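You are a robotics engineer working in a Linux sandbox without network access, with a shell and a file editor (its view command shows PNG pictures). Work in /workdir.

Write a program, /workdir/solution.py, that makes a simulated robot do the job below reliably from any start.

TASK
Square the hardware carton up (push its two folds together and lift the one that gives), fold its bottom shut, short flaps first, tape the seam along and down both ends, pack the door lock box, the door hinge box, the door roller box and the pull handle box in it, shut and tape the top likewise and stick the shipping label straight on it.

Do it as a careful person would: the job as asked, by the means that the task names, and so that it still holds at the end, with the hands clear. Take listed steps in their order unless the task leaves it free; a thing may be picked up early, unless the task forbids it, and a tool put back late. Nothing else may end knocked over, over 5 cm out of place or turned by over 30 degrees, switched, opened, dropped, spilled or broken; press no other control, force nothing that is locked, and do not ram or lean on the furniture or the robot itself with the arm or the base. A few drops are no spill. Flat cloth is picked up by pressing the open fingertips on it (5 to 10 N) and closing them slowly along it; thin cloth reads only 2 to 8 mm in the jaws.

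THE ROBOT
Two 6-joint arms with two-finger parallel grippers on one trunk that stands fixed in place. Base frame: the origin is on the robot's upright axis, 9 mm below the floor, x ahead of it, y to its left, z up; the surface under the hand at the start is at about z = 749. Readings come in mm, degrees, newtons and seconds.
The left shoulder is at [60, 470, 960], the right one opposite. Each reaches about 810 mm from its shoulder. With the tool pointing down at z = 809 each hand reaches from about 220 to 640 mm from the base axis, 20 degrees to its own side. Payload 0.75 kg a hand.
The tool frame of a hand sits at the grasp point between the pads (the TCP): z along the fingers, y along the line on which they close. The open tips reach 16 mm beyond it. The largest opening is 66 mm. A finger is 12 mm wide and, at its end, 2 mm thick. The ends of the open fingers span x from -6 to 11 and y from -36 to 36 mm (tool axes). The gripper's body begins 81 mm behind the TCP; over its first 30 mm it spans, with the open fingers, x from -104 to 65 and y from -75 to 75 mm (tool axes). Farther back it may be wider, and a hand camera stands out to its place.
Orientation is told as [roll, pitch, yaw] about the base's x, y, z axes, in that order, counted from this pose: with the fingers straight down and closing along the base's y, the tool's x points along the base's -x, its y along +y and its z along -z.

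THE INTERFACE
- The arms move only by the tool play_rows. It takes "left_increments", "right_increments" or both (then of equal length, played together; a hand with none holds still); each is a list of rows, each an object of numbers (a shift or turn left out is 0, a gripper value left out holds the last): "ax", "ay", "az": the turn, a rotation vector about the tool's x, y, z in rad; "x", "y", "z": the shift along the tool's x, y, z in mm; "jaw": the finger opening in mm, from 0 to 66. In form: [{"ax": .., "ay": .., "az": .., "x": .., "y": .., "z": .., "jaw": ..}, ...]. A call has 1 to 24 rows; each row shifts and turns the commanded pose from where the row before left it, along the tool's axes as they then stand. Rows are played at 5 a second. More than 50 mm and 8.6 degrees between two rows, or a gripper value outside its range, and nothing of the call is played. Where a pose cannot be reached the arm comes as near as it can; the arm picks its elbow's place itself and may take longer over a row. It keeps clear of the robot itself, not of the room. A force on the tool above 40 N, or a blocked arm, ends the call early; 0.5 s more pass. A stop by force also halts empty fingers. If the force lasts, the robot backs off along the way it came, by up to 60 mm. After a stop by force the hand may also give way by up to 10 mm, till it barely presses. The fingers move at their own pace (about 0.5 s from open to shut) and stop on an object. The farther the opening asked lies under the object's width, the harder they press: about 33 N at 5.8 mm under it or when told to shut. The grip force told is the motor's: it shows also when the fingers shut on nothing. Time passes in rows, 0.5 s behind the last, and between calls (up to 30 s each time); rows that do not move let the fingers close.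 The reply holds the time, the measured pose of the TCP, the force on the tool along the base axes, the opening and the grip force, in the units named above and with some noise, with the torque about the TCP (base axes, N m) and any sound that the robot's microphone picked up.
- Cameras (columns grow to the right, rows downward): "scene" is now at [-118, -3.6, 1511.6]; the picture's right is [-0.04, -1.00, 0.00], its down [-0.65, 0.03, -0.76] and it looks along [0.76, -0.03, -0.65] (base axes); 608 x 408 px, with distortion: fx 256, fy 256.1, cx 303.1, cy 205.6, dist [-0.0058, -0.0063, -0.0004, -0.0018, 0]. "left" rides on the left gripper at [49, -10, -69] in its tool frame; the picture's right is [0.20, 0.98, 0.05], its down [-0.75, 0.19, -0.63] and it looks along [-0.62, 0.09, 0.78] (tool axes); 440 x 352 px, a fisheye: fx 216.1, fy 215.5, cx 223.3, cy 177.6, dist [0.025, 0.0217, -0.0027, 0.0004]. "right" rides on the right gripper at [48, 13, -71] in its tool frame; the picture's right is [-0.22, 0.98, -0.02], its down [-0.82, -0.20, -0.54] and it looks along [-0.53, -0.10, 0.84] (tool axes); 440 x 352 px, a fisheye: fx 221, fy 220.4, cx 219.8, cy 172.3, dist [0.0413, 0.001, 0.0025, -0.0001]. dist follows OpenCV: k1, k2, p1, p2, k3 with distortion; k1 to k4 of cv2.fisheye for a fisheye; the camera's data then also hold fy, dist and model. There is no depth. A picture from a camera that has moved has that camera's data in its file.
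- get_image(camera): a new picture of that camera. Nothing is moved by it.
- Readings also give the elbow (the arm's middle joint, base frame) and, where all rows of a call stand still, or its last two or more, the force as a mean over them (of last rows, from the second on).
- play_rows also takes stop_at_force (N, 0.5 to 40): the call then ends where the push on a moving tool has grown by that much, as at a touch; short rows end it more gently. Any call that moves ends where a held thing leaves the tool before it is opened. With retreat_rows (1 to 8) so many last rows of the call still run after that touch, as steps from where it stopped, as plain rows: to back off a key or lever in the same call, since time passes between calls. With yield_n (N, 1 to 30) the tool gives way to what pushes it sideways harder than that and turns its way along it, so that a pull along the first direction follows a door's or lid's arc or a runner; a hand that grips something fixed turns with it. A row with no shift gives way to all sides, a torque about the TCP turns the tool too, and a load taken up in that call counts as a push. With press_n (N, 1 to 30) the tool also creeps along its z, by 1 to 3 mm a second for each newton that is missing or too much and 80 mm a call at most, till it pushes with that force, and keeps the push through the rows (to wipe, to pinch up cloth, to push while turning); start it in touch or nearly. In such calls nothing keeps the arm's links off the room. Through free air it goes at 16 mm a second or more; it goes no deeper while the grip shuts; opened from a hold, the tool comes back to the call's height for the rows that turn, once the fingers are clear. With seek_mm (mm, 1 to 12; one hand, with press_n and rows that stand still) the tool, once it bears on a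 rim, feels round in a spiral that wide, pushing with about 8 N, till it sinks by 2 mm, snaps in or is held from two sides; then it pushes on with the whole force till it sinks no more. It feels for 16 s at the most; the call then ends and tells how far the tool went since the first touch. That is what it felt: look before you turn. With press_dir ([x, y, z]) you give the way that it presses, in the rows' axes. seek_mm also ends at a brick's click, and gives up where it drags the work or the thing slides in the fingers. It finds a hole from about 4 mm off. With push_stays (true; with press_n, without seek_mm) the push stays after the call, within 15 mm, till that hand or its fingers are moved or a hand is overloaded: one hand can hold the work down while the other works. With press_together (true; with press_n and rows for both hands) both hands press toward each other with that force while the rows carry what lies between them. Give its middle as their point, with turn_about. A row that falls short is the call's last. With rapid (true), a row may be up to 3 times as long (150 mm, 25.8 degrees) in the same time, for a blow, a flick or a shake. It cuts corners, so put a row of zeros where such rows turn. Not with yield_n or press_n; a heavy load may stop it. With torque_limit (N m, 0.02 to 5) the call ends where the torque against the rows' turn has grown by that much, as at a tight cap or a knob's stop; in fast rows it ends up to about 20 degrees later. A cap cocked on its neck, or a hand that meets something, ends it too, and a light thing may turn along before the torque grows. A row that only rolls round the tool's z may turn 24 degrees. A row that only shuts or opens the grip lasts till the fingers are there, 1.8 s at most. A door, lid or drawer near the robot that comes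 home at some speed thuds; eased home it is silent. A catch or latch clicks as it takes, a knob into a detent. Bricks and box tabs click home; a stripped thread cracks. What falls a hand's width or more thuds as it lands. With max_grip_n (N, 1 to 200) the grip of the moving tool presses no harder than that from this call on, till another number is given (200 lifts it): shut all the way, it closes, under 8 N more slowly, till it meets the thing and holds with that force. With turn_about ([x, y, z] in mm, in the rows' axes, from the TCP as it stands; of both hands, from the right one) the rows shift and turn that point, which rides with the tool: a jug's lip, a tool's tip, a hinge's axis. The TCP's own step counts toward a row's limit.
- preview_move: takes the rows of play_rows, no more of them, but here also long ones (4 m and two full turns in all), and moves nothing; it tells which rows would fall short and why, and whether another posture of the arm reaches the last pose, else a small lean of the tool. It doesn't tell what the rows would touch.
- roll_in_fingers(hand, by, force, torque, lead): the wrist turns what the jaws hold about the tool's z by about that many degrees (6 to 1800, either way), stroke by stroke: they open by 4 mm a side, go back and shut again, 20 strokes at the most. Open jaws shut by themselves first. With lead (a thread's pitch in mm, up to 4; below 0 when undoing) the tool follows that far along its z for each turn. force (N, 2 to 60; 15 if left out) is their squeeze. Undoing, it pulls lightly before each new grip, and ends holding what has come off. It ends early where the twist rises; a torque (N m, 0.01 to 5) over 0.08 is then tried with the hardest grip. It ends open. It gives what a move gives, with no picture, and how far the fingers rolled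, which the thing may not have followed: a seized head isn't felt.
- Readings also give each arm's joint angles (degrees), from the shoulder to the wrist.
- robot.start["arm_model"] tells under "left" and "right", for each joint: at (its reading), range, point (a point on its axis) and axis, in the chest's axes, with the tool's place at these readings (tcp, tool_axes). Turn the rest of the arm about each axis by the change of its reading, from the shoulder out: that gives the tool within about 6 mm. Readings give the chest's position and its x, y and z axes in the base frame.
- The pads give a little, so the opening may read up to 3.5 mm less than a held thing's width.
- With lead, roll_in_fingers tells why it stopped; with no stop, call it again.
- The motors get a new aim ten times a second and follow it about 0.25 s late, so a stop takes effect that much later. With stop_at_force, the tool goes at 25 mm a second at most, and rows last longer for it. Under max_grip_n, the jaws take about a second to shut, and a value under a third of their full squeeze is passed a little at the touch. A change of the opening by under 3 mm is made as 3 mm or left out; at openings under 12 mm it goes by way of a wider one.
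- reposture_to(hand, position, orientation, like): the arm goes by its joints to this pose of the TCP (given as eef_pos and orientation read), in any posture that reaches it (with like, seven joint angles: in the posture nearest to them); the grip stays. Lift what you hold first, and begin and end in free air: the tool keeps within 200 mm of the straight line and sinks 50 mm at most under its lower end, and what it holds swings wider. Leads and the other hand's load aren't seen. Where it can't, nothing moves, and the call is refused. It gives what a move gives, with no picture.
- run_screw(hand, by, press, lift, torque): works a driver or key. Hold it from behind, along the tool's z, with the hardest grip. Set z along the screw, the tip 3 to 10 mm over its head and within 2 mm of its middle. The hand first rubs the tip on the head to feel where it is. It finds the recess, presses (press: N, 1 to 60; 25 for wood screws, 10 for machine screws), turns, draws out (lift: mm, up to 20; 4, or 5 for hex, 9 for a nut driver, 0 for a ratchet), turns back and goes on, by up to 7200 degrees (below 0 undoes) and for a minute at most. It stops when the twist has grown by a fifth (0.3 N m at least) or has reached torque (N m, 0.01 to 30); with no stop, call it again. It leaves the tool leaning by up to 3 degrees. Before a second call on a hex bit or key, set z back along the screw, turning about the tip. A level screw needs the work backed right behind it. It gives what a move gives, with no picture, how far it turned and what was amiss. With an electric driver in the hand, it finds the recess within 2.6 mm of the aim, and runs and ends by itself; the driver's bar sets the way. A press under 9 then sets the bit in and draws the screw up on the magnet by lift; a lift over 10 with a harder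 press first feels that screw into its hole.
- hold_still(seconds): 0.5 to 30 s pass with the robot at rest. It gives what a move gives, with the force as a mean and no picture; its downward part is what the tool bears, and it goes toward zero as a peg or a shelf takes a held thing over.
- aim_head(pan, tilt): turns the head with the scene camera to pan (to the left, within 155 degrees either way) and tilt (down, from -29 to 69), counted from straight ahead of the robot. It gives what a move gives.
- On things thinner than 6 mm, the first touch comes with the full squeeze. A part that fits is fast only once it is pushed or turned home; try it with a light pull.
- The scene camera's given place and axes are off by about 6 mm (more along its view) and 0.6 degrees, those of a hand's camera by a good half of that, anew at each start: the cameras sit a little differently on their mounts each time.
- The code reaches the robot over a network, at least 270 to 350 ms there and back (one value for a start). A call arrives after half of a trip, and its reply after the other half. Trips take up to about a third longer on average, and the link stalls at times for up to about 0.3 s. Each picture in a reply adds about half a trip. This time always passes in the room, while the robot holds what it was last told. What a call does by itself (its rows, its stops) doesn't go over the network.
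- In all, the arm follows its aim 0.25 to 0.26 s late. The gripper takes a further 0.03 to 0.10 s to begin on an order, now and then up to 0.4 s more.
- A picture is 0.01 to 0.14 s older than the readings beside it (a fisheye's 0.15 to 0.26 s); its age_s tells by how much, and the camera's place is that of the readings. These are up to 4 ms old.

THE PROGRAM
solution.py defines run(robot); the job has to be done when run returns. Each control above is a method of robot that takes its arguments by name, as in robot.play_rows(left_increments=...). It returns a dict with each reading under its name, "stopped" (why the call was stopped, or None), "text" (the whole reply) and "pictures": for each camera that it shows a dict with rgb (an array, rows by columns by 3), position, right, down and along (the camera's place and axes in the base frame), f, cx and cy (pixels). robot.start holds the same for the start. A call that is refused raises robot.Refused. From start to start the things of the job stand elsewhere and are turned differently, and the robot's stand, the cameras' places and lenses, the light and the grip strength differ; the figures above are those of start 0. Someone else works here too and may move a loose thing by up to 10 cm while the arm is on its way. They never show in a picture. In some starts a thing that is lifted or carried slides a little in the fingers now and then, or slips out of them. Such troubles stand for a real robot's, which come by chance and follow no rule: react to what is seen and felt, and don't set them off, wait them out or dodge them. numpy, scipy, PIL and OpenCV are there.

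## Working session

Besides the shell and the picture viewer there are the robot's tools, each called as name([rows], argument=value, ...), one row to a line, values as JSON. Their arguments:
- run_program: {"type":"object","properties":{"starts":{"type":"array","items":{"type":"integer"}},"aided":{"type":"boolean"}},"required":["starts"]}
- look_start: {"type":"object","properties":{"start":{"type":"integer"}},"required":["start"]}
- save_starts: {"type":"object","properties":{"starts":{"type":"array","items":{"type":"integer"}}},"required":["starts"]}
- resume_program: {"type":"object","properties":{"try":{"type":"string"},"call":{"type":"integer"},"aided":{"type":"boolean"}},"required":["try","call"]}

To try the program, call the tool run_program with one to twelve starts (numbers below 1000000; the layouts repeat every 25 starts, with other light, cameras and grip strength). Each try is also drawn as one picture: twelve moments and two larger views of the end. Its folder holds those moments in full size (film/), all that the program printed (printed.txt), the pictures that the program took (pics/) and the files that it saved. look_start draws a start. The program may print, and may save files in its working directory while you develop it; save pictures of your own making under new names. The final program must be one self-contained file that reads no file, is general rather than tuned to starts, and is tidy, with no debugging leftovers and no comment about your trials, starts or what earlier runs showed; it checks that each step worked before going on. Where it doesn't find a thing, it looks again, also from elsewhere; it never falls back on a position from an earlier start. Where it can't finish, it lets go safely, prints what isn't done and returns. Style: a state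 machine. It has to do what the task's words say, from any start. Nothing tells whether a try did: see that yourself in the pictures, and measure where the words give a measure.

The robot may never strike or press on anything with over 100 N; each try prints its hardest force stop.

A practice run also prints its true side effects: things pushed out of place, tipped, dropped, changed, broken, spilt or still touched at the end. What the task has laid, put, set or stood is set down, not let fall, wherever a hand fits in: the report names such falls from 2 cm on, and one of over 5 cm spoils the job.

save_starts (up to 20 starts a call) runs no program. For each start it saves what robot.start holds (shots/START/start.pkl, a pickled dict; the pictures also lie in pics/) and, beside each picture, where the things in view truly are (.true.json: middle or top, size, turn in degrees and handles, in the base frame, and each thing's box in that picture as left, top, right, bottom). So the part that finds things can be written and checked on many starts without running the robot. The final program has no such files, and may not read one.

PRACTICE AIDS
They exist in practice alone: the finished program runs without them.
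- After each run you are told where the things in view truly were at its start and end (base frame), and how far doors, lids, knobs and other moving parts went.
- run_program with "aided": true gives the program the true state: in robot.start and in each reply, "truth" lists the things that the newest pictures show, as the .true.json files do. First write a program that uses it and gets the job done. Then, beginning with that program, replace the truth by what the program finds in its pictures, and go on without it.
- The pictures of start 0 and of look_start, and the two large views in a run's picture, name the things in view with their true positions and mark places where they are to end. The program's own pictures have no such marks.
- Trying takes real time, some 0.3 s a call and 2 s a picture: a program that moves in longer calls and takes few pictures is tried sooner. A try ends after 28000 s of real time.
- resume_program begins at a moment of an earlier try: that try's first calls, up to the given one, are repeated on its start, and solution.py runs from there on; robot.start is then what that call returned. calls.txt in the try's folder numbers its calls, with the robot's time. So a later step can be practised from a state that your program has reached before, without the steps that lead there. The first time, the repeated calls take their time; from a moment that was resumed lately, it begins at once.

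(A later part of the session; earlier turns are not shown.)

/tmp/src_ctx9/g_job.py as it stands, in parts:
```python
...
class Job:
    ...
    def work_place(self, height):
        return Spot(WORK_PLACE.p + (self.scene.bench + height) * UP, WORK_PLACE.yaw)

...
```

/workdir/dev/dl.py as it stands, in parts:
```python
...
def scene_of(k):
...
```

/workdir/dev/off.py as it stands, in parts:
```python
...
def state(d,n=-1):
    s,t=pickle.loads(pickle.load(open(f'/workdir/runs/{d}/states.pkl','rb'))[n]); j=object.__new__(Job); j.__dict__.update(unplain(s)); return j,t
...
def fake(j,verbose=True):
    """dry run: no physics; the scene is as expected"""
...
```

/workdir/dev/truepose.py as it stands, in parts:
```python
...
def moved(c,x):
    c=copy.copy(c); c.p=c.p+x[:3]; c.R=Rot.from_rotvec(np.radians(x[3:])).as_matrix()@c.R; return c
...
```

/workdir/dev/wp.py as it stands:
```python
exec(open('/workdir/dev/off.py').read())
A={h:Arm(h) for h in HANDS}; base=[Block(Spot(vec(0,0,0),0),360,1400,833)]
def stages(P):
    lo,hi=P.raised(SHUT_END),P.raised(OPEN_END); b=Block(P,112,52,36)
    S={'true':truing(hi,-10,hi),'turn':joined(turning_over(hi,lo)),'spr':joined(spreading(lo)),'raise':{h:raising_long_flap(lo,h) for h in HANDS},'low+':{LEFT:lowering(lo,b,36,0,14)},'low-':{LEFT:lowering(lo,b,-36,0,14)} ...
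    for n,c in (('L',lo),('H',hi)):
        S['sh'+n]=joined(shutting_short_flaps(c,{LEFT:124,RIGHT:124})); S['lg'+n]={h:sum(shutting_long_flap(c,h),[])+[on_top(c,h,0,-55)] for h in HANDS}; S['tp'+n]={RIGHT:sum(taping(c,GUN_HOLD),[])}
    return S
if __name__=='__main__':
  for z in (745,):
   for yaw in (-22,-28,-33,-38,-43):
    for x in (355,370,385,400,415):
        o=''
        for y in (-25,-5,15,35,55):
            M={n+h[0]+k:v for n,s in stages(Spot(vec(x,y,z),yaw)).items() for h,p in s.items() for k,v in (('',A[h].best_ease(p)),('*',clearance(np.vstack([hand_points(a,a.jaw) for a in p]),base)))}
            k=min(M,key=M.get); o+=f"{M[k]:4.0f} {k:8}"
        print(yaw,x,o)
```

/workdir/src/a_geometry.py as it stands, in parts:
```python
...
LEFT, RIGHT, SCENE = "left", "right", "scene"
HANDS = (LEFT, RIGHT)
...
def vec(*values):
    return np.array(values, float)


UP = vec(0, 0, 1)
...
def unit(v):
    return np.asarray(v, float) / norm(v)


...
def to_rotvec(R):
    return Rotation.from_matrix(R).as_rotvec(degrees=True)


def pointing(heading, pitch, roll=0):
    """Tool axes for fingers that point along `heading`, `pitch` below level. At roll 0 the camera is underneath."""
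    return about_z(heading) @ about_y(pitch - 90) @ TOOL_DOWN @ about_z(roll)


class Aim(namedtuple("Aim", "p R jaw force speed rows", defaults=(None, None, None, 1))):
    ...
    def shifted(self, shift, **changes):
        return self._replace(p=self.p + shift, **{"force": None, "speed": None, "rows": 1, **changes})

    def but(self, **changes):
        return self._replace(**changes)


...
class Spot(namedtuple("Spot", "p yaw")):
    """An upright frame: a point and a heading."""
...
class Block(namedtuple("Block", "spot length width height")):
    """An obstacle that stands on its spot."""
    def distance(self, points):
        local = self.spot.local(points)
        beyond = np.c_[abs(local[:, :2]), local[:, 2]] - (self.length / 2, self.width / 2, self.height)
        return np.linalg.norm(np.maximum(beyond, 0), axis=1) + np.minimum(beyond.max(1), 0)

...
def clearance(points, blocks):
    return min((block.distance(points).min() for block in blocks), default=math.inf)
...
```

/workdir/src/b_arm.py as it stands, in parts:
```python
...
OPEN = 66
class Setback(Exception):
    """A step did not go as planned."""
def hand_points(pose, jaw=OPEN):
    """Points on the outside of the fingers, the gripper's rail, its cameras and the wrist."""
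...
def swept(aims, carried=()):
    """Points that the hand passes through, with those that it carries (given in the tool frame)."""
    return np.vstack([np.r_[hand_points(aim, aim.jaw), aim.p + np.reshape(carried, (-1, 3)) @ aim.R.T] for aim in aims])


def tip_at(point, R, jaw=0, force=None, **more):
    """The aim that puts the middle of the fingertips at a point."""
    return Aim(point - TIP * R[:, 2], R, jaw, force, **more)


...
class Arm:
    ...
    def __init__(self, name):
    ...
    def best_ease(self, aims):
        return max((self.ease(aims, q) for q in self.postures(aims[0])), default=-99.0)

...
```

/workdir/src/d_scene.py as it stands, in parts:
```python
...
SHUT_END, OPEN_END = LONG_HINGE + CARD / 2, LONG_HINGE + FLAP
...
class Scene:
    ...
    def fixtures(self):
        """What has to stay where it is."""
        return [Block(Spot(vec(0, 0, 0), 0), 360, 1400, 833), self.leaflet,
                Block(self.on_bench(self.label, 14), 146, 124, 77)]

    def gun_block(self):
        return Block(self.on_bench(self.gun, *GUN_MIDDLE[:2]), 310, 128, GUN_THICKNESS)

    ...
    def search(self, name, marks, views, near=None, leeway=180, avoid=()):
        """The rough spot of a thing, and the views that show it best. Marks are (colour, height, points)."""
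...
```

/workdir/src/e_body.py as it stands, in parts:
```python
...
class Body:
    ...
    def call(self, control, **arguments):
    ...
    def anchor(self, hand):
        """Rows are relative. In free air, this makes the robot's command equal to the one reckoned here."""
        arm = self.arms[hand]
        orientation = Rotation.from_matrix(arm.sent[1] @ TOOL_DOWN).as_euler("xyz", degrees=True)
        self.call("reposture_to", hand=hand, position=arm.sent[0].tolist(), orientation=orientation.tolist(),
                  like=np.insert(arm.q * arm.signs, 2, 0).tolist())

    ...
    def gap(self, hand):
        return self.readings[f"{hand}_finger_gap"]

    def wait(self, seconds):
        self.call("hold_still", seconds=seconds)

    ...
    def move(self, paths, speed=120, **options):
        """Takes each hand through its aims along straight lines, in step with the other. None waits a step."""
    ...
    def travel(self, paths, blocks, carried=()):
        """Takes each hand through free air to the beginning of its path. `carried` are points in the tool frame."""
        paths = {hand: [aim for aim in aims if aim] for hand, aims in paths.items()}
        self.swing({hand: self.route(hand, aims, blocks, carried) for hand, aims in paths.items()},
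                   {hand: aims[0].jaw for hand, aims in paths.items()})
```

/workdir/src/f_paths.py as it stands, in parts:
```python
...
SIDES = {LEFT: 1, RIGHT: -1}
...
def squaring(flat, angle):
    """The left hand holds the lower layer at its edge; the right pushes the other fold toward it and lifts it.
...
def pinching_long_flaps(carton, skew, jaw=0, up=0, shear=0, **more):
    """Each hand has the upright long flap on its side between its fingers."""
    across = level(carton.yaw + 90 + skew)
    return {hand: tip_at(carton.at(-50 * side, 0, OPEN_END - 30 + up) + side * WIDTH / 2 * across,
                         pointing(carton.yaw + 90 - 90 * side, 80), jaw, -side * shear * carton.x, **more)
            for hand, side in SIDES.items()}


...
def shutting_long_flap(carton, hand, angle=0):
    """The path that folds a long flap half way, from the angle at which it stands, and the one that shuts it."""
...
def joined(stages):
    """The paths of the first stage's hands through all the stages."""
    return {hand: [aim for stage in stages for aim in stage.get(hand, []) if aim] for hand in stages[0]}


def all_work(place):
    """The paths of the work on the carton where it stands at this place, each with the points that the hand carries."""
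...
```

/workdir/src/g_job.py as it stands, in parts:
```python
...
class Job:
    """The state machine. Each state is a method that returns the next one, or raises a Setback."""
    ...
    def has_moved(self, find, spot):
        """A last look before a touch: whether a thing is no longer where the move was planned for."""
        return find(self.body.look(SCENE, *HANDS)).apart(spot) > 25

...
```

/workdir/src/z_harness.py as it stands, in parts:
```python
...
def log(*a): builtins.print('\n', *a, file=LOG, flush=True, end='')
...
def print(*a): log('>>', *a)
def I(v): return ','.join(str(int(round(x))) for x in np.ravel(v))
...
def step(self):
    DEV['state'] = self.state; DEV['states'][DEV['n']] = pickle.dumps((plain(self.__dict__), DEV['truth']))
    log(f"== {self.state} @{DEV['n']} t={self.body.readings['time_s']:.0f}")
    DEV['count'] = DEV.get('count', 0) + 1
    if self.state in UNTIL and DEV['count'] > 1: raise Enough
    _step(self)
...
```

run_program(starts=[5,0], aided=true)

```text
start 5: the program ran to its end; ended at 513 s after 282 calls; force stops 1, the hardest at 40 N; side effects: none; picture: runs/093_start5/film.png
truly, at the start (base frame, mm): door lock box middle [633.0, 101.0, 768.0], turned -165.0 degrees; hardware carton inside top [397.0, 149.0, 828.0], turned -115.0 degrees; door hinge box middle [649.0, 233.0, 765.0], turned -65.0 degrees; door roller box middle [395.0, 355.0, 769.0], turned 97.0 degrees; pull handle box middle [326.0, 415.0, 764.0], turned 83.0 degrees; shipping label middle [549.0, -227.0, 825.0], turned -107.0 degrees; hardware carton back wall middle [373.0, -6.0, 761.0], turned to 178.0 degrees (shut 90.0, open 0.0); hardware carton back top flap middle [454.0, -43.0, 761.0], turned to 0.0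 degrees (shut 90.0, open 0.0); hardware carton back bottom flap middle [293.0, 32.0, 761.0], turned to 0.0 degrees (shut 90.0, open 0.0); hardware carton left bottom flap middle [373.0, 193.0, 758.0], turned to 0.0 degrees (shut 90.0, open 0.0); hardware carton front bottom flap middle [357.0, 168.0, 752.0], turned to 0.0 degrees (shut 90.0, open 0.0); hardware carton left wall middle [450.0, 157.0, 758.0], turned to 2.0 degrees (shut 90.0, open 0.0); hardware carton front top flap middle [517.0, 92.0, 752.0], turned to 0.0 degrees (shut 90.0, open 0.0); hardware carton left top flap middle [527.0, 121.0, 758.0], turned to 0.0 degrees (shut 90.0, open 0.0); label feeder middle [574.0, -235.0, 787.0], turned -107.0 degrees; red tape gun middle [476.0, -419.0, 779.0], turned -27.0 degrees
truly, at the end (base frame, mm): door lock box middle [507.0, 467.0, 768.0], turned -178.0 degrees; hardware carton inside top [289.0, 166.0, 921.0], turned 10.0 degrees; door hinge box middle [505.0, 357.0, 765.0], turned 0.0 degrees; door roller box middle [395.0, 355.0, 769.0], turned 97.0 degrees; pull handle box middle [326.0, 415.0, 764.0], turned 83.0 degrees; shipping label middle [549.0, -227.0, 825.0], turned -107.0 degrees; hardware carton back bottom flap middle [286.0, 212.0, 950.0], turned to 53.3 degrees (shut 90.0, open 0.0); hardware carton back wall middle [280.0, 242.0, 876.0], turned to 91.8 degrees (shut 90.0, open 0.0); hardware carton right bottom flap middle [398.0, 185.0, 961.0], turned to -1.9 degrees (shut 90.0, open 0.0); red tape gun middle [476.0, -419.0, 779.0], turned -27.0 degrees; hardware carton back top flap middle [280.0, 241.0, 788.0], turned to 1.8 degrees (shut 90.0, open 0.0); hardware carton left bottom flap middle [224.0, 153.0, 924.0], turned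 to 88.4 degrees (shut 90.0, open 0.0); hardware carton front bottom flap middle [298.0, 120.0, 950.0], turned to 52.7 degrees (shut 90.0, open 0.0); hardware carton right top flap middle [397.0, 185.0, 792.0], turned to 0.0 degrees (shut 90.0, open 0.0); hardware carton left wall middle [187.0, 147.0, 876.0], turned to 88.2 degrees (shut 90.0, open 0.0); label feeder middle [574.0, -235.0, 787.0], turned -107.0 degrees
truly, parts that move: hardware carton back wall turns from 90 (shut) to 0 (open) degrees: 178 at the start, 45 to 178 on the way, 91.8 at the end; hardware carton back top flap turns from 90 (shut) to 0 (open) degrees: 0 at the start, -2.8 to 4.4 on the way, 1.8 at the end; hardware carton back bottom flap turns from 90 (shut) to 0 (open) degrees: 0 at the start, -1.6 to 90.4 on the way, 53.3 at the end; hardware carton left bottom flap turns from 90 (shut) to 0 (open) degrees: 0 at the start, 0 to 105.5 on the way, 88.4 at the end; hardware carton front bottom flap turns from 90 (shut) to 0 (open) degrees: 0 at the start, 0 to 90.3 on the way, 52.7 at the end; hardware carton left wall turns from 90 (shut) to 0 (open) degrees: 2 at the start, 2 to 135 on the way, 88.2 at the end; hardware carton front top flap turns from 90 (shut) to 0 (open) degrees: 0 at the start, -3.5 to 4.4 on the way, 0.7 at the end; hardware carton left top flap turns from 90 (shut) to 0 (open) degrees: 0 at the start, 0 to 1.6 on the way, 1.3 at the end

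start 0: the program ran to its end; ended at 519 s after 232 calls; force stops 0; side effects: none; picture: runs/093_start0/film.png
truly, at the start (base frame, mm): hardware carton middle [376.0, 124.0, 751.0], turned -56.0 degrees; door lock box middle [589.0, 417.0, 767.0], turned 0.0 degrees; hardware carton inside top [339.0, 99.0, 827.0], turned -56.0 degrees; door hinge box middle [386.0, 393.0, 764.0], turned -174.0 degrees; door roller box middle [343.0, 304.0, 768.0], turned -27.0 degrees; pull handle box middle [615.0, 177.0, 763.0], turned 74.0 degrees; shipping label middle [466.0, -204.0, 824.0], turned -78.0 degrees; hardware carton back bottom flap middle [385.0, -50.0, 760.0], turned to 0.0 degrees (shut 90.0, open 0.0); hardware carton back wall middle [459.0, -1.0, 760.0], turned to 178.0 degrees (shut 90.0, open 0.0); hardware carton front bottom flap middle [302.0, 75.0, 751.0], turned to 0.0 degrees (shut 90.0, open 0.0); hardware carton left bottom flap middle [289.0, 102.0, 757.0], turned to 0.0 degrees (shut 90.0, open 0.0); hardware carton left wall middle [359.0, 149.0, 757.0], turned to 2.0 degrees (shut 90.0, open 0.0); label feeder middle [491.0, -199.0, 786.0], turned -78.0 degrees; hardware carton back top flap middle [533.0, 48.0, 760.0], turned to 0.0 degrees (shut 90.0, open 0.0); hardware carton left top flap middle [430.0, 196.0, 757.0], turned to 0.0 degrees (shut 90.0, open 0.0); hardware carton front top flap middle [450.0, 173.0, 751.0], turned to 0.0 degrees (shut 90.0, open 0.0)
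truly, at the end (base frame, mm): shipping label middle [466.0, -204.0, 824.0], turned -78.0 degrees; hardware carton left wall middle [467.0, 165.0, 757.0], turned to 2.0 degrees (shut 90.0, open 0.0); hardware carton left top flap middle [542.0, 126.0, 757.0], turned to 0.0 degrees (shut 90.0, open 0.0); hardware carton left bottom flap middle [392.0, 205.0, 757.0], turned to 0.0 degrees (shut 90.0, open 0.0); hardware carton front bottom flap middle [374.0, 181.0, 751.0], turned to 0.1 degrees (shut 90.0, open 0.0); hardware carton back wall middle [382.0, 7.0, 760.0], turned to 178.0 degrees (shut 90.0, open 0.0); hardware carton back top flap middle [461.0, -35.0, 760.0], turned to 0.0 degrees (shut 90.0, open 0.0); hardware carton back bottom flap middle [304.0, 48.0, 760.0], turned to 0.0 degrees (shut 90.0, open 0.0); hardware carton right wall middle [368.0, -20.0, 753.0], turned to 2.0 degrees (shut 90.0, open 0.0); hardware carton right top flap middle [443.0, -60.0, 753.0], turned to -0.0 degrees (shut 90.0, open 0.0); hardware carton right bottom flap middle [293.0, 20.0, 753.0], turned to -0.0 degrees (shut 90.0, open 0.0); leaflet middle [799.0, 94.0, 881.0], turned -88.0 degrees; label feeder middle [491.0, -199.0, 786.0], turned -78.0 degrees
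truly, parts that move: hardware carton back bottom flap turns from 90 (shut) to 0 (open) degrees: 0 at the start, 0 to 0 on the way, 0 at the end; hardware carton back wall turns from 90 (shut) to 0 (open) degrees: 178 at the start, 178 to 178 on the way, 178 at the end; hardware carton front bottom flap turns from 90 (shut) to 0 (open) degrees: 0 at the start, 0 to 0.1 on the way, 0.1 at the end; hardware carton left bottom flap turns from 90 (shut) to 0 (open) degrees: 0 at the start, 0 to 0 on the way, 0 at the end; hardware carton left wall turns from 90 (shut) to 0 (open) degrees: 2 at the start, 2 to 2 on the way, 2 at the end; hardware carton back top flap turns from 90 (shut) to 0 (open) degrees: 0 at the start, 0 to 0 on the way, 0 at the end; hardware carton left top flap turns from 90 (shut) to 0 (open) degrees: 0 at the start, 0 to 0 on the way, 0 at the end; hardware carton front top flap turns from 90 (shut) to 0 (open) degrees: 0 at the start, 0 to 0 on the way, 0 at the end
```

```bash
cd /workdir && ./lg 093_start5 '== plan_w' 190 | head -90
```

```text
--- 093_start5
 == plan_work_place @43 t=52
 == plan_squaring @43 t=52
 == make_room @43 t=52
 #44 |l 640,231,836 e0,-3,2 f-21,7,0 C 405,61,757 y-115 w2 (sl27) {box 1,-5 0°}
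 #47 |l 651,224,767 e1,-5,2 f-12,4,2 g49.1
 #48 |l 644,227,833 e-1,-4,-1 f23,-9,-3 g49.1 [hinge 641,236,830 y-64 t0]
 #49 |l 507,355,837 e2,0,2 g49.1 C 405,62,757 y-115 w2 [hinge 507,356,834 y0 t5]
 #50 |l 507,355,778 g49.1 [hinge 507,356,776 y0 t5]
 #51 |l 498,358,833 [hinge 505,357,765 y0 t0] (sl29) {box 1,-2 0°}
 == make_room @53 t=85
 #54 |l 610,109,832 e0,-3,2 C 405,61,757 y-115 w2 (sl31) {box 1,-4 -1°}
 #57 |l 634,95,770 e0,-2,4 f-17,10,4 g55.1 C 405,62,756 y-115 w2
 #58 |l 620,104,828 e0,-3,-5 f20,-12,-7 g53.8 [lock 622,108,824 y-168 t5]
 #59 |l 508,462,836 e3,2,-1 f11,0,-6 g53.8 [lock 510,466,834 y-176 t13]
 #60 |l 507,462,780 g53.6 [lock 508,466,778 y-176 t12]
 #61 |l 485,462,832 [lock 507,467,768 y-178 t0] (sl33) {box 0,-2 0°}
 == make_room @63 t=103
 == slide_flat @63 t=103
 #64 |l 327,150,964 |r 339,-41,965 (slr35) {flat -1,-4 0°}
 #68 |l 402,149,808 g3.9 |r 407,-31,807 C 405,62,757 y-115 w2 (slr38) {flat 0,-3 0°}
 #72 |l 450,114,806 e3,4,-2 |r 444,-71,804 e1,-1,-3 C 447,24,757 y-119 w2
 == slide_flat @72 t=118
 #73 |l 369,111,965 |r 371,-73,963 (slr41) {flat -1,-3 0°}
 == square @76 t=119
 #77 |l 343,137,800 |r 364,-133,823 C 448,25,757 y-119 w2 (slr44) {flat -1,-4 1°}
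 #81 |l 370,120,753 f-5,8,20 |r 377,-109,765 f-9,-13,4 C 453,20,757 y-120 w2
 #82 |r 485,100,884 e1,-2,3 f-11,-12,3 C 518,134,806 y-119 w135
 #84 |l 340,138,784 |r 387,-93,990 C 485,92,829 y-119 w90
 == stand_up @84 t=148
 #85 |l 355,203,1003 |r 381,-48,1002 C 484,92,829 y-120 w90 (slr47) {tube 2,-3 -0° s-1}
 #89 |r 341,-438,984
 #90 |l 373,199,905 (slr50) {tube 1,-4 0° s-1}
 #94 |l 405,135,906 g2.6 C 484,92,829 y-119 w90
 #95 |l 409,42,1044 f-6,10,-5 g2.3 C 397,29,926 y-42 w89 up0,-49,29
 #96 |l 389,63,972 g2.3 C 355,0,879 y-28 w88
 #97 |l 361,79,1052 C 357,3,876 y-28 w88
 == true_up @97 t=179
 #98 |l 263,141,1056 |r 260,-149,1055 C 356,3,876 y-28 w88 (slr53) {carton 3,-3 2° s-3 2,2,4,-1}
 == fold_short_flaps @101 t=184
 #102 |l 267,145,1055 |r 267,-144,1052 (slr56) {carton 3,-3 1° s-4 2,1,4,0}
 #106 |l 258,52,1032 |r 465,-51,1033 e2,-3,4 f10,6,3 (slr59) {carton 1,-2 1° s-2 -1,2,2,0}
 #110 |l 303,30,908 e3,0,7 |r 423,-9,970 e-2,8,69 f-10,-12,0 g23.9 STOP stopped in row 23 (right hand): the force on the tool passed its limit at 40 N (the readings are from after th C 340
 >> Setback in fold_short_flaps: stopped in row 23 (right hand): the force on the tool passed its limit at 40 N (the readings are from after the stop); the commanded pose is now the measured
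 #111 |l 304,29,916 e0,0,8 C 335,18,876 y-25 w89 lb=101 rb=17
 #112 |l 292,35,966 e1,0,11 C 334,19,876 y-25 w89 lb=58 rb=17
 #113 |l 283,40,1044 e-1,2,11
 #114 |l 266,81,1089 e-2,2,10
 #116 |r 419,-3,979 e0,3,8 f11,7,1 g2.6 C 297,29,880 y-22 w94 bb=-2 lb=58 rb=-20
 #117 |r 421,-17,1030 e-5,4,13 f-14,-13,-6 g2.6 C 298,17,933 y-23 w94 lb=58 rb=-19 C 303,12,926 y-23 w94 up-3,-57,-2 lb=58 rb=-18 lt=2
 == fold_short_flaps @118 t=210
 #119 |l 265,145,1055 |r 266,-143,1054 C 312,8,876 y-24 w92 lb=57 rb=-2 (slr62) {carton 3,-4 1° s1 45,2,4,0}
 #123 |l 211,50,1031 |r 423,-41,1030 (slr65) {carton 2,-3 1° s1 57,2,3,0}
 #127 |l 276,31,906 e22,0,6 f24,-19,9 |r 400,-12,938 e17,-1,38 f-1,8,29 g3.4 C 295,34,876 y-17 w92 lb=93 rb=-18 bt=3 ft=-2 C 295,36,876 y-17 w92 lb=97 rb=-18 bt=4 ft=-3
 #129 |l 261,30,921 |r 395,-28,1041 f12,12,3 C 293,41,881 y-15 w91 up4,-57,1 lb=91 rb=-2
 == fold_long_flaps @129 t=237
 #130 |r 233,-144,1054 (sr68) {carton 4,-1 2° s0 85,20,73,1}
 #133 |r 311,-66,1028
 #134 |r 323,28,998 e9,0,14 f-3,-7,13 C 291,53,876 y-4 w87 fb=25 rb=-2 ft=-2
 #135 |l 192,43,1042 |r 330,46,929 e9,-4,-1 f4,0,16 C 295,43,876 y-12 w91 rb=-2
 #136 |r 318,7,929 e2,-1,-2 f1,0,15 C 293,44,876 y-9 w90 rb=-2
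 #137 |l 215,188,1055 (sl70) {carton 13,-6 -5° s0 86,63,78,1}
 #140 |l 298,144,1027
 #141 |l 294,49,986 e4,-1,2 C 293,44,876 y-9 w90 bb=43 rb=-2
 #142 |l 285,30,930 f-10,11,22 C 293,44,876 y-9 w90 rb=-2
 #143 |l 285,28,930 f-10,7,20 |r 324,-48,999 C 292,42,876 y-10 w90 rb=-2 ft=2
 #144 |r 231,-115,1055 C 293,42,876 y-10 w90 rb=-2 ft=2 C 292,42,876 y-10 w90 rb=-2 ft=2 (sr72) {carton 5,-1 1° s0 73,41,82,60}
 >> Setback in fold_long_flaps: the flaps are not shut
 #147 |l 286,25,938 e1,-3,7 C 293,40,876 y-9 w90 fb=88 rb=-2 ft=3
 #148 |l 282,59,961 e0,-2,3 C 290,71,876 y-6 w90 bb=70 fb=70 lb=88 rb=-2
 #149 |l 281,79,1026 C 290,72,876 y-6 w90 bb=52 fb=53 lb=87 rb=-2
 #150 |l 258,105,1081
 #152 |r 231,-115,1055
 #153 |r 221,-132,1099
 #154 |r 216,-142,1173
 #155 |r 200,-176,1207
 == fold_short_flaps @156 t=293
 #157 |l 214,191,1055 |r 224,-113,1051 (slr74) {carton 3,-3 1° s0 80,54,81,53}
 == fold_long_flaps @160 t=296
 #161 |r 223,-88,1051 (sr77) {carton 3,-2 1° s0 78,36,81,55}
 #164 |r 310,42,1027 C 290,72,876 y-6 w90 bb=52 fb=52 lb=87 rb=-2
 #165 |r 310,59,973 e-1,-1,-11 C 290,72,876 y-6 w90 bb=52 fb=54 lb=87 rb=-2
 #166 |l 215,191,1055 |r 317,82,929 f2,1,16 C 292,78,876 y-6 w90 bb=52 rb=-2
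 #167 |r 319,40,928 e3,-1,-2 f1,0,13 C 291,78,876 y-5 w90 bb=52 rb=-2
 #168 |l 207,216,1055 (sl79) {carton 19,-5 -3° s0 86,61,83,43}
 #171 |l 295,100,1024 C 291,78,876 y-6 w90 bb=52 rb=-2
 #172 |l 293,86,972 e0,2,-11 C 291,78,876 y-6 w90 bb=56 rb=-2
 #173 |l 291,64,930 e3,2,0 f-11,10,22 C 291,77,876 y-5 w90 rb=-2
 #174 |l 291,62,930 f-7,6,22 |r 332,-14,998 C 291,75,876 y-5 w90 rb=-2 ft=3
 #175 |r 237,-82,1054 C 291,75,876 y-6 w90 rb=-2 ft=3 (sr81) {carton 3,0 1° s0 70,31,83,59}
```

```bash
cd /workdir && ./lg 093_start0 '== slide' 170 | head -24
```

```text
--- 093_start0
 == slide_flat @71 t=120
 #72 |l 342,149,960 e2,-1,-3 |r 350,-38,963 C 418,61,756 y-56 w2 (slr35) {flat 1,-2 0°}
 #76 |l 390,146,806 g11.5 |r 445,-26,805 f-8,-9,2 (slr38) {flat 1,-2 1°}
 #80 |l 445,159,803 e1,2,-3 |r 388,-16,804 C 419,65,756 y-89 w2
 == slide_flat @80 t=136
 #81 |l 337,161,962 |r 350,-31,962 (slr41) {flat 0,-1 1°}
 #85 |l 395,152,805 g13.0 |r 442,-24,808 (slr44) {flat 0,2 1°}
 #89 |l 440,169,805 e2,2,-1 |r 391,-6,804 C 417,72,757 y-118 w2
 == slide_flat @89 t=147
 #90 |l 334,170,964 |r 350,-20,960 (slr47) {flat 0,-1 1°}
 == square @93 t=149
 #94 |l 312,187,798 e0,3,-1 |r 335,-82,821 C 418,72,756 y-118 w2 (slr50) {flat 0,-1 1°}
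 #98 |l 311,185,766 e-28,15,14 |r 337,-83,771 e-13,-25,7 <<left hand out of reach, approached as far as the arm can: row 5 (row 5: the arm would meet the robot's body; s
 #99 |r 439,117,871 e-14,-36,-7 dq18 f-10,-10,3
 #101 |l 305,186,773 e-2,-1,-11 |r 372,-24,960 e14,18,-30 <<left hand out of reach, approached as far as the arm can: row 10 (row 10: the arm would meet the robot's body
 == stand_up @101 t=175
 #102 |l 256,184,1094 e36,-15,-4 dq36 |r 372,14,976 e12,18,-26 <<left hand out of reach, approached as far as the arm can: row 17 (row 17: the arm can't take that pose f
 #103 |l 257,186,1093 e-67,-57,82 dq44 |r 372,14,976 e12,18,-26 <<left hand out of reach, approached as far as the arm can: row 1 (row 1: the arm can't take that pose fr
 #107 |r 363,-419,941 e23,20,-43 dq10 C 418,73,757 y-118 w2
 #108 |l 218,233,1110 e-67,75,178 dq131 <<left hand out of reach, approached as far as the arm can: row 8 (row 8: joint 6 at its end (1 is at the shoulder); short by 7.0
 #109 |l 218,234,1106 e-70,77,210 dq131 <<left hand out of reach, approached as far as the arm can: row 1 (row 1: joint 6 at its end (1 is at the shoulder); short by 34.
 == stand_up @112 t=190
 #113 |l 256,387,1233 e-5,208,228 dq88 |r 299,-81,971 e16,18,-31 dq9 <<left hand out of reach, approached as far as the arm can: row 21 (row 21: joint 5 at its end (1 is
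```

```bash
cd /workdir && grep -rh -o "[a-z]* hand out of reach.\{0,400\}" runs/093_start0/calls.txt runs/093_start0/printed.txt 2>/dev/null | head -2; ls runs/093_start0; sed -n '98,100p' runs/093_start0/calls.txt | cut -c1-600; grep '#110' runs/093_start5/log.txt | cut -c170-400; grep -l "robot's body" runs/*/log.txt | tr '\n' ' '; ./sv 093_start5 59,61,62 3; cp v/a.png v/b.png; ./sv 093_start0 50,51,52 3; python3 -c "
import cv2,numpy as np; cv2.imwrite('v/a.png',np.vstack([cv2.imread('v/b.png'),cv2.imread('v/a.png')]))"
```

```text
calls.txt
film
film.png
log.txt
pics
printed.txt
shots.pkl
solution.py
states.pkl
98 158.1 s play_rows
99 163.3 s play_rows
100 172.2 s hold_still
 from after th  C 340,16,876 y-25 w89 lb=106 rb=18
runs/077_start5/log.txt runs/093_start0/log.txt 
```

View /workdir/v/a.png

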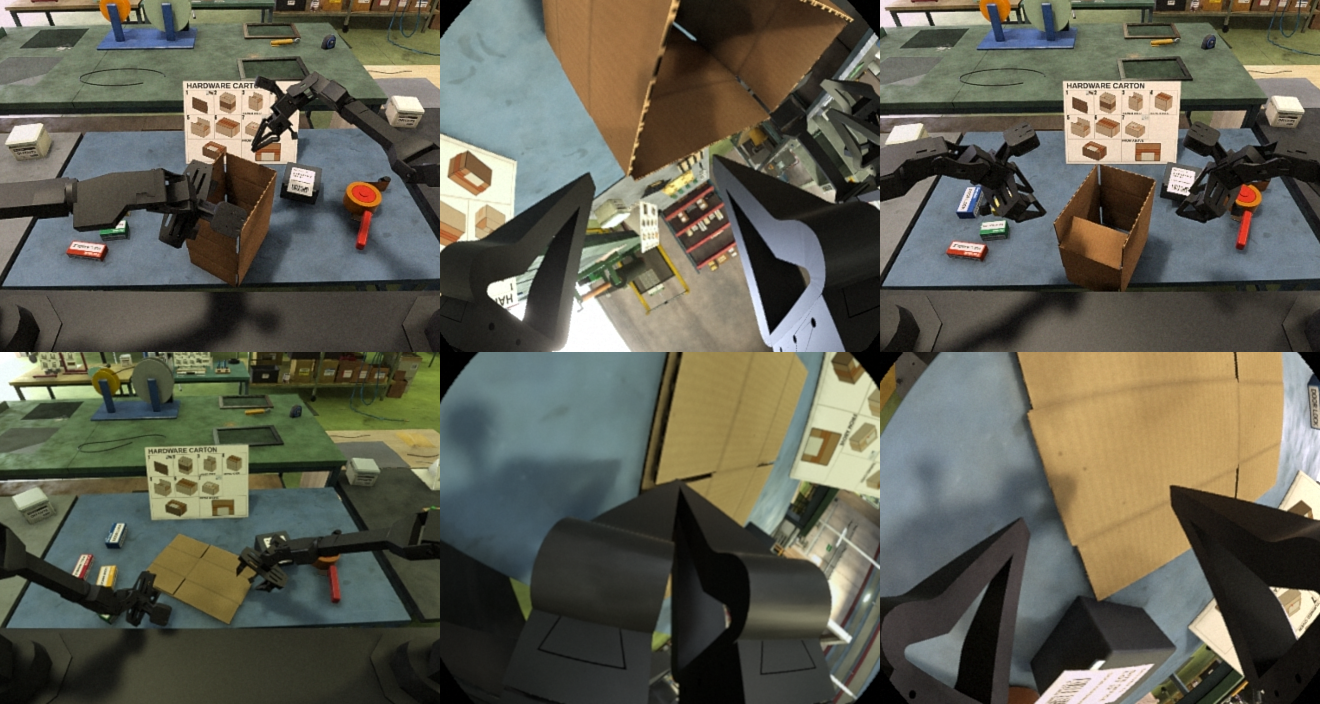

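View /workdir/runs/093_start0/film.png

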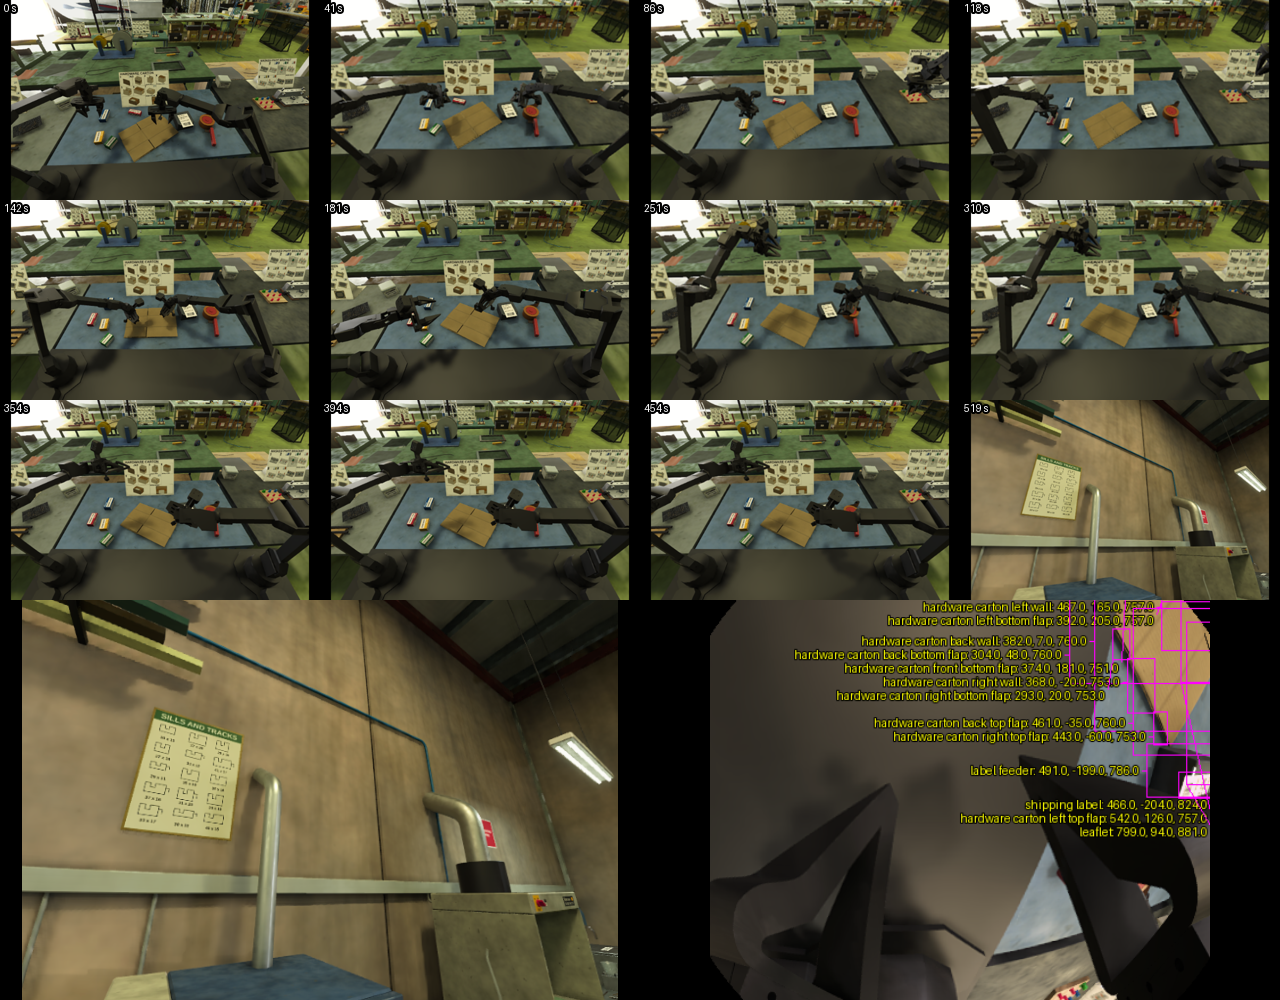

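```bash
cd /workdir && cat > dev/x.py <<'E'
def extra(job):
    body=job.body; base=[Block(Spot(vec(0,0,0),0),360,1400,833)]; import re; shown=0
    for h in HANDS: body.anchor(h)
    T=[(LEFT,(-28,45,90),0,(400,187,755),(-1,0,0)),(LEFT,(-28,45,-90),0,(400,187,755),(-1,0,0)),(RIGHT,(58,20,90),0,(400,-60,820),(-1,0,0)),(RIGHT,(58,13,-90),0,(400,-60,850),(-1,0,0)),
       (RIGHT,(0,38,90),20,(420,-280,810),(-1,0,0)),(LEFT,(0,90,0),66,(300,300,760),(-1,0,0)),(LEFT,(180,90,0),66,(380,300,750),(-1,0,0)),(LEFT,(90,90,0),66,(380,300,750),(-1,0,0)),(LEFT,(0,90,0),66,(150,150,930),(0,0,-1)),(LEFT,(-30,56,90),60,(300,50,950),(-1,0,0)),(LEFT,(-30,30,0),60,(300,50,1050),(-1,0,0))]
    for h,o,jaw,p,d in T:
        arm=body.arms[h]; A=[tip_at(vec(*p)+8*i*vec(*d),pointing(*o),jaw) for i in range(23)]; A=[A[0].shifted(120*UP)]+A; rows=[]; a=arm.sent
        for b in A: rows.append(dict(zip(("x","y","z","ax","ay","az"),np.r_[a[1].T@(b.p-a[0]),np.radians(to_rotvec(a[1].T@b.R))].tolist()),jaw=jaw)); a=b
        t=job.body.robot.preview_move(**{h+'_increments':rows})['text']; m=re.search(r"row (\d+)[^;]*robot's body; short by ([\d.]+)",t)
        if shown<1: log(t[:500]); shown+=1
        m=re.search(r"rows? (\d+)",t)
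        log(h,o,m and (m[1],I(A[int(m[1])-1].p),round(clearance(hand_points(A[int(m[1])-1],jaw),base)),t[m.end():m.end()+90]))
E
./mk extra=x away
```

```text
(no output)
```

run_program(starts=[12], aided=true)

```text
start 12: the program ran to its end; ended at 9 s after 14 calls; force stops 0; side effects: none; picture: runs/094_start12/film.png
truly, at the start (base frame, mm): door lock box middle [512.0, 333.0, 752.0], turned 121.0 degrees; hardware carton inside top [447.0, 76.0, 814.0], turned -176.0 degrees; door hinge box middle [468.0, 240.0, 750.0], turned -30.0 degrees; door roller box middle [250.0, 337.0, 753.0], turned -87.0 degrees; pull handle box middle [359.0, 246.0, 749.0], turned 104.0 degrees; shipping label middle [497.0, -287.0, 811.0], turned -68.0 degrees; red tape gun middle [452.0, -480.0, 764.0], turned -23.0 degrees; hardware carton left bottom flap middle [474.0, 119.0, 744.0], turned to 0.0 degrees (shut 90.0, open 0.0); hardware carton front bottom flap middle [444.0, 120.0, 737.0], turned to 0.0 degrees (shut 90.0, open 0.0); hardware carton back bottom flap middle [295.0, 110.0, 746.0], turned to 0.0 degrees (shut 90.0, open 0.0); label feeder middle [521.0, -277.0, 773.0], turned -68.0 degrees; hardware carton right bottom flap middle [265.0, 104.0, 740.0], turned to -0.0 degrees (shut 90.0, open 0.0)
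truly, at the end (base frame, mm): door lock box middle [512.0, 333.0, 752.0], turned 121.0 degrees; hardware carton inside top [447.0, 76.0, 814.0], turned -176.0 degrees; door hinge box middle [468.0, 240.0, 750.0], turned -30.0 degrees; door roller box middle [250.0, 337.0, 753.0], turned -87.0 degrees; pull handle box middle [359.0, 246.0, 749.0], turned 104.0 degrees; shipping label middle [497.0, -287.0, 811.0], turned -68.0 degrees; red tape gun middle [452.0, -480.0, 764.0], turned -23.0 degrees; hardware carton left bottom flap middle [474.0, 119.0, 744.0], turned to 0.0 degrees (shut 90.0, open 0.0); hardware carton front bottom flap middle [444.0, 120.0, 737.0], turned to 0.0 degrees (shut 90.0, open 0.0); hardware carton back bottom flap middle [295.0, 110.0, 746.0], turned to 0.0 degrees (shut 90.0, open 0.0); label feeder middle [521.0, -277.0, 773.0], turned -68.0 degrees; hardware carton right bottom flap middle [265.0, 104.0, 740.0], turned to -0.0 degrees (shut 90.0, open 0.0)
truly, parts that move: hardware carton left bottom flap turns from 90 (shut) to 0 (open) degrees: 0 at the start, 0 to 0 on the way, 0 at the end; hardware carton front bottom flap turns from 90 (shut) to 0 (open) degrees: 0 at the start, 0 to 0 on the way, 0 at the end; hardware carton back bottom flap turns from 90 (shut) to 0 (open) degrees: 0 at the start, 0 to 0 on the way, 0 at the end; hardware carton right bottom flap turns from 90 (shut) to 0 (open) degrees: -0 at the start, -0 to -0 on the way, -0 at the end
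```

```bash
cd /workdir && cat runs/094*/log.txt | cut -c1-520
```

```text
  C 375,26,742 y-176 w90 up-26,0,51
 left hand would fall short: row 12, 13, 14, 15, 16, 17, 18, 19, 20, 21, 22, 23, 24 (row 12: the arm would meet the robot's body; short by 7.0 mm and 0.0 degrees; no clear posture reaches the last pose from here)
 left (-28, 45, 90) ('12', '310,192,766', 4, ", 13, 14, 15, 16, 17, 18, 19, 20, 21, 22, 23, 24 (row 12: the arm would meet the robot's b")
 left (-28, 45, -90) ('1', '390,192,886', 116, ', 2, 3, 4, 5, 6, 7, 8, 9, 10, 11, 12, 13, 14, 15, 16, 17, 18, 19, 20, 21, 22, 23, 24 (row ')
 right (58, 20, 90) ('11', '320,-73,825', 41, ', 12, 13, 14, 15, 16, 17, 18, 19, 20, 21, 22, 23, 24 (row 11: joint 4 at its end (1 is at ')
 right (58, 13, -90) ('1', '392,-73,974', 158, ', 2, 3, 4, 5, 6, 7, 8, 9, 10, 11, 12, 13, 14, 19, 20, 21, 22, 23, 24 (row 1: joint 4 at it')
 right (0, 38, 90) ('1', '407,-280,940', 150, ', 2, 3, 4, 5, 6, 7, 8, 9, 10, 11, 12, 13, 14, 15, 16, 17, 18, 19, 20, 21, 22, 23, 24 (row ')
 left (0, 90, 0) ('15', '196,300,776', -2, ", 16, 17, 18, 19, 20, 21, 22, 23, 24 (row 15: the arm would meet the robot's body; short b")
 left (180, 90, 0) None
 left (90, 90, 0) ('21', '228,300,766', -12, ", 22, 23, 24 (row 21: the arm would meet the robot's body; short by 10.0 mm and 0.0 degree")
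 left (0, 90, 0) ('15', '150,150,842', -7, ", 16, 17, 18, 19, 20, 21, 22, 23, 24 (row 15: the arm would meet the robot's body; short b")
 left (-30, 56, 90) None
 left (-30, 30, 0) None
 == end t=2 cpu=0
```

```bash
cd /workdir && ./ed e <<'E'
            stopped = self.call("play_rows", **rows, **options)["stopped"]
            if stopped:
=>
            reply = self.call("play_rows", **rows, **options)
            stopped = reply["stopped"] or " ".join(line for line in reply["text"].splitlines() if "out of reach" in line)
            if stopped:
====
        self.heard = ""

=>

====
        self.heard += " ".join(line for line in reply["text"].splitlines() if "heard" in line)

=>

E
grep -n -A3 'self.readings = \|readings.update' src/e_body.py
./ed d <<'E'
0), 360, 1400, 833)
=>
0), 384, 1400, 840)
E
./ed f <<'E'
pointing(flat.yaw + 90, 45, 90)
=>
pointing(flat.yaw + 65, 45, 90)
====
def shutting_short_flaps(carton, most):
...
    return fold, ease
=>
def shutting_short_flap(carton, hand):
    """The paths that fold a short flap and that ease off.

    The left hand stays on its flap. The right one bends its flap so far that it stays down by itself.
    """
    on_flap = functools.partial(on_short_flap, carton, hand)
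    fold = [on_flap(0, 30, 45), on_flap(0, 18).but(speed=100), *map(on_flap, range(0, 91, 15))]
    if hand == LEFT:
        return [*fold, on_flap(100)], [on_flap(95, effort=0.3)]
    return ([*fold, on_flap(105), on_flap(120), on_flap(124, effort=1.5)],
            [on_flap(110, effort=0.5), on_flap(95, effort=0.3), on_flap(70, 0, 15, 0), on_flap(0, 0, 60, 0)])
====
        work += [joined(shutting_short_flaps(carton, dict.fromkeys(HANDS, 124))),
                 {hand: sum(shutting_long_flap(carton, hand), []) for hand in HANDS}]
=>
        work += [{hand: sum(shutting(carton, hand), []) for hand in HANDS} for shutting in (shutting_short_flap, shutting_long_flap)]
E
./ed g <<'E'
    def withdraw(self, hands):
...
                body.anchor(hand)

    def locate(
=>
    def withdraw(self, hands):
        """Lets go of the carton and backs away into free air. A box or the gun stays in the hand."""
        body = self.body
        if self.hold and body.gap(RIGHT) < 15:
            body.arms[RIGHT].load = self.hold = None
        if self.box_grip and body.gap(self.box_grip.hand) < 15:
            body.arms[self.box_grip.hand].load = self.box_grip = None
        for hand in hands:
            arm, pose = body.arms[hand], body.pose(hand)
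            if arm.load or body.gap(hand) < 0.7:
                back = pose.shifted(30 * UP)
            else:
                pose = pose.but(jaw=min(OPEN, body.gap(hand) + 30))
                back = pose.shifted(-40 * pose.R[:, 2])
            for aim in (pose.but(rows=3), back, back.shifted(50 * UP - 30 * pose.R[:, 2]),
                        back.shifted(110 * UP + 60 * unit(arm.shoulder - pose.p))):
                with contextlib.suppress(Setback):
                    body.move({hand: [aim]}, 80)
            with contextlib.suppress(Setback):
                body.anchor(hand)

    def locate(
====
        fold, ease = shutting_short_flaps(
...
        scene.flaps[::2] = 90, 82
        return "fold_long_flaps"
=>
        if not self.packed:
            return "fold_long_flaps" if all(self.fold_held(hand) for hand in (RIGHT, LEFT)) else "true_up"
        fold, ease = ({hand: shutting_short_flap(carton, hand)[stage] for hand in HANDS} for stage in (0, 1))
        self.travel(fold)
        if self.has_moved(scene.find_carton, carton):
            return "fold_short_flaps"
        body.move(fold, 50)
        body.wait(8)
        body.move(ease, 80)
        scene.flaps[::2] = 85, 85
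        return "fold_long_flaps"

    def fold_held(self, hand):
        """Folds a short flap while the other hand holds the light carton by a long one. False if the carton has moved."""
        body, scene, carton, other = self.body, self.scene, self.scene.carton, HANDS[hand == LEFT]
        fold, ease = shutting_short_flap(carton, hand)
        above, around, pinch = (pinching_long_flaps(carton, scene.skew, jaw, up, rows=4)[other] for jaw, up in ((50, 60), (50, 0), (0, 0)))

        def held(aims):
            return {hand: aims, other: [pinch.but(force=-0.6 * (aim.force @ carton.x) * carton.x, rows=1) for aim in aims]}

        self.travel({other: [above, pinch]})
        self.travel({hand: fold})
        if self.has_moved(scene.find_carton, carton):
            return False
        body.move({other: [around, pinch]}, 80)
        body.move(held(fold), 50)
        body.wait(8 if hand == RIGHT else 1)
        body.move(held(ease), 80)
        body.move({other: [around, above]})
        scene.flaps[1 - SIDES[hand]] = 85
        return True
====
 > SHUT_END + 12 or min(self.scene.flaps) < 55:
            raise Setback("the flaps are not shut")
=>
 > SHUT_END + 12:
            raise Setback("the flaps are not shut")
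        self.scene.flaps = [90] * 4
====
 < 0.6 or min(scene.flaps[1::2]) < 65:
=>
 < 0.6:
E
sed -i 's/360,1400,833/384,1400,840/' dev/wp.py
(python3 dev/dl.py 0,2,3,5,6,8,9 > /tmp/a.txt 2>&1 & python3 dev/dl.py 10,12,15,17,18,16 > /tmp/b.txt 2>&1; wait); cat /tmp/a.txt /tmp/b.txt | cut -c1-300
```

```text
9:        self.readings = dict(robot.start)
10-        self.arms = {hand: Arm(hand) for hand in HANDS}
11-        self.mounts = {camera: np.zeros(6) for camera in (*HANDS, SCENE)}
12-        for hand in HANDS:
--
20:        self.readings.update(reply)
21-        return reply
22-
23-    def joints(self, hand):
0 360,-5 -28 park2 pack4 (35, 46, 90) {'square': [9, 8, -17], 'smooth_label': [36, 9, 0]} [] 8s
2 370,-5 -32 park4 pack4 (35, 46, 90) {} [] 4s
3 344,25 -32 park1 pack4 (20, 38, 90) {'square': [10, 8, -8], 'turn_over': [21, 9, -3], 'spread_flaps': [27, 12, 0]} [] 8s
5 360,10 -32 park2 pack4 (20, 38, 90) {'put_gun_back': [0, 9, 84]} [] 8s
6 360,-5 -32 park2 pack4 (20, 38, 90) {'stand_up': [0, 10, 14], 'pack': [0, 9, 81]} [] 3s
8 344,10 -24 park1 pack4 (20, 38, 90) {'fold_short_flaps': [-6, 11, 56]} [] 8s
9 360,-5 -28 park2 pack4 (20, 46, 90) {} [] 8s
10 360,-5 -28 park4 pack4 (20, 46, 90) {'make_room': [7, 8, 2]} [] 9s
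12 360,-5 -28 park1 pack4 (20, 46, 90) {'put_gun_back': [0, 10, 62]} [] 8s
15 360,-5 -28 park3 pack4 (35, 46, -90) {'make_room': [0, 8, 1], 'put_gun_back': [0, 12, 180], 'spread_flaps': [0, 12, 14]} [] 7s
17 344,25 -28 park4 pack4 (35, 46, -90) {'square': [10, 8, -8], 'stand_up': [6, 11, 1], 'fold_short_flaps': [2, 12, 48], 'tape': [2, 8, 60], 'turn_over': [22, 9, 2], 'spread_flaps': [29, 12, 3]} [] 8s
18 360,-5 -32 park3 pack4 (20, 46, -90) {'square': [12, 9, -1], 'tape': [0, 10, 53], 'turn_over': [15, 12, 3], 'spread_flaps': [21, 11, 3]} [] 9s
16 360,-5 -28 park3 pack4 (35, 46, 90) {} [] 9s
```

```bash
cd /workdir && cat > dev/why.py <<'E'
import sys; K=sys.argv[1]; exec(open('/workdir/dev/dl.py').read().split('for k in map')[0])
def job(k):
    global Body
    j=Job.__new__(Job); B=state('056_start5')[0].body; Body_=Body; Body=lambda r:B; j.__init__(None); Body=Body_; j.scene=scene_of(k); fake(j,False); j.state='plan_work_place'; return j
def worst(j,paths,carried=(),lim=10):
    o=[]; F=dict(zip(('base','leaf','feed','gun'),[*j.scene.fixtures(),j.scene.gun_block()]))
    for h,A in joined([paths]).items():
        for n,b in F.items():
            c=[clearance(swept([a],carried),[b]) for a in A]
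            if min(c)<lim: i=int(np.argmin(c)); o+=[f"{h[0]}{i}/{len(A)}:{n}{min(c):.0f}(p{b.distance(swept([A[i]],carried)).argmin()})"]
        e=j.body.arms[h].best_ease(A)
        if e<lim: o+=[f"{h[0]}:ease{e:.0f}"]
    return o
if __name__=='__main__':
  for k in map(int,K.split(',')):
    j=job(k); j.step(); j.step(); s=j.squaring_place
    print(k,'F',I(j.scene.label.p[:2]),I(j.work_place.p[:2]),j.work_place.yaw,*[f"{n}:{w}" for n,(p,c) in zip('true turn spr raise l l l l shL lgL shH lgH tpL tpH'.split(),all_work(j.work_place)) for w in worst(j,p,c)],'| SQ',I(s.p[:2]),s.yaw,*[f"{n}:{w}" for n,p in zip(('take','bend','leave'),squaring(s,140)) for w in worst(j,p,lim=8)])
E
(python3 dev/why.py 0,3,5,8,9 > /tmp/a.txt 2>&1 & python3 dev/why.py 10,12,17,18,16 > /tmp/b.txt 2>&1; wait); cat /tmp/a.txt /tmp/b.txt | cut -c1-300
```

```text
0 F 466,-205 360,-5 -28 shH:r:ease7 tpL:r3/18:feed6(p50) | SQ 415,80 -118 take:l1/4:base-17(p32) bend:r:ease5
3 F 599,-154 344,25 -32 turn:r0/19:base-3(p21) tpL:r15/18:base4(p48) tpL:r1/18:feed-4(p50) | SQ 430,60 -118 take:l1/4:base-8(p32) bend:r:ease7 leave:l0/1:base7(p32)
5 F 550,-230 360,10 -32 shH:r:ease9 | SQ 445,0 -118 take:l1/4:base7(p32)
8 F 564,-187 344,10 -24 shH:r:ease-6 tpL:r15/18:base-3(p48) tpL:r2/18:feed-5(p50) | SQ 445,20 -118 take:l1/4:base7(p32)
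9 F 374,-277 360,-5 -28 turn:r0/19:base5(p34) | SQ 505,0 -90
10 F 454,-316 360,-5 -28 turn:r0/19:base5(p34) | SQ 460,0 -118 take:l1/4:base5(p33)
12 F 498,-286 360,-5 -28 turn:r0/19:base7(p34) | SQ 460,20 -118 take:l1/4:base5(p33)
17 F 538,-191 344,25 -28 turn:r18/19:base3(p40) shH:r:ease2 tpL:r15/18:base0(p48) tpL:r1/18:feed9(p50) tpH:r15/18:base9(p48) | SQ 430,60 -118 take:l1/4:base-8(p32) take:r:ease7 bend:r:ease6 leave:l0/1:base1(p32)
18 F 587,-271 360,-5 -32 turn:r0/19:base3(p34) | SQ 490,0 -97 take:l1/4:base-1(p33)
16 F 459,-271 360,-5 -28 turn:r0/19:base7(p34) | SQ 460,20 -118 take:l1/4:base5(p33)
```

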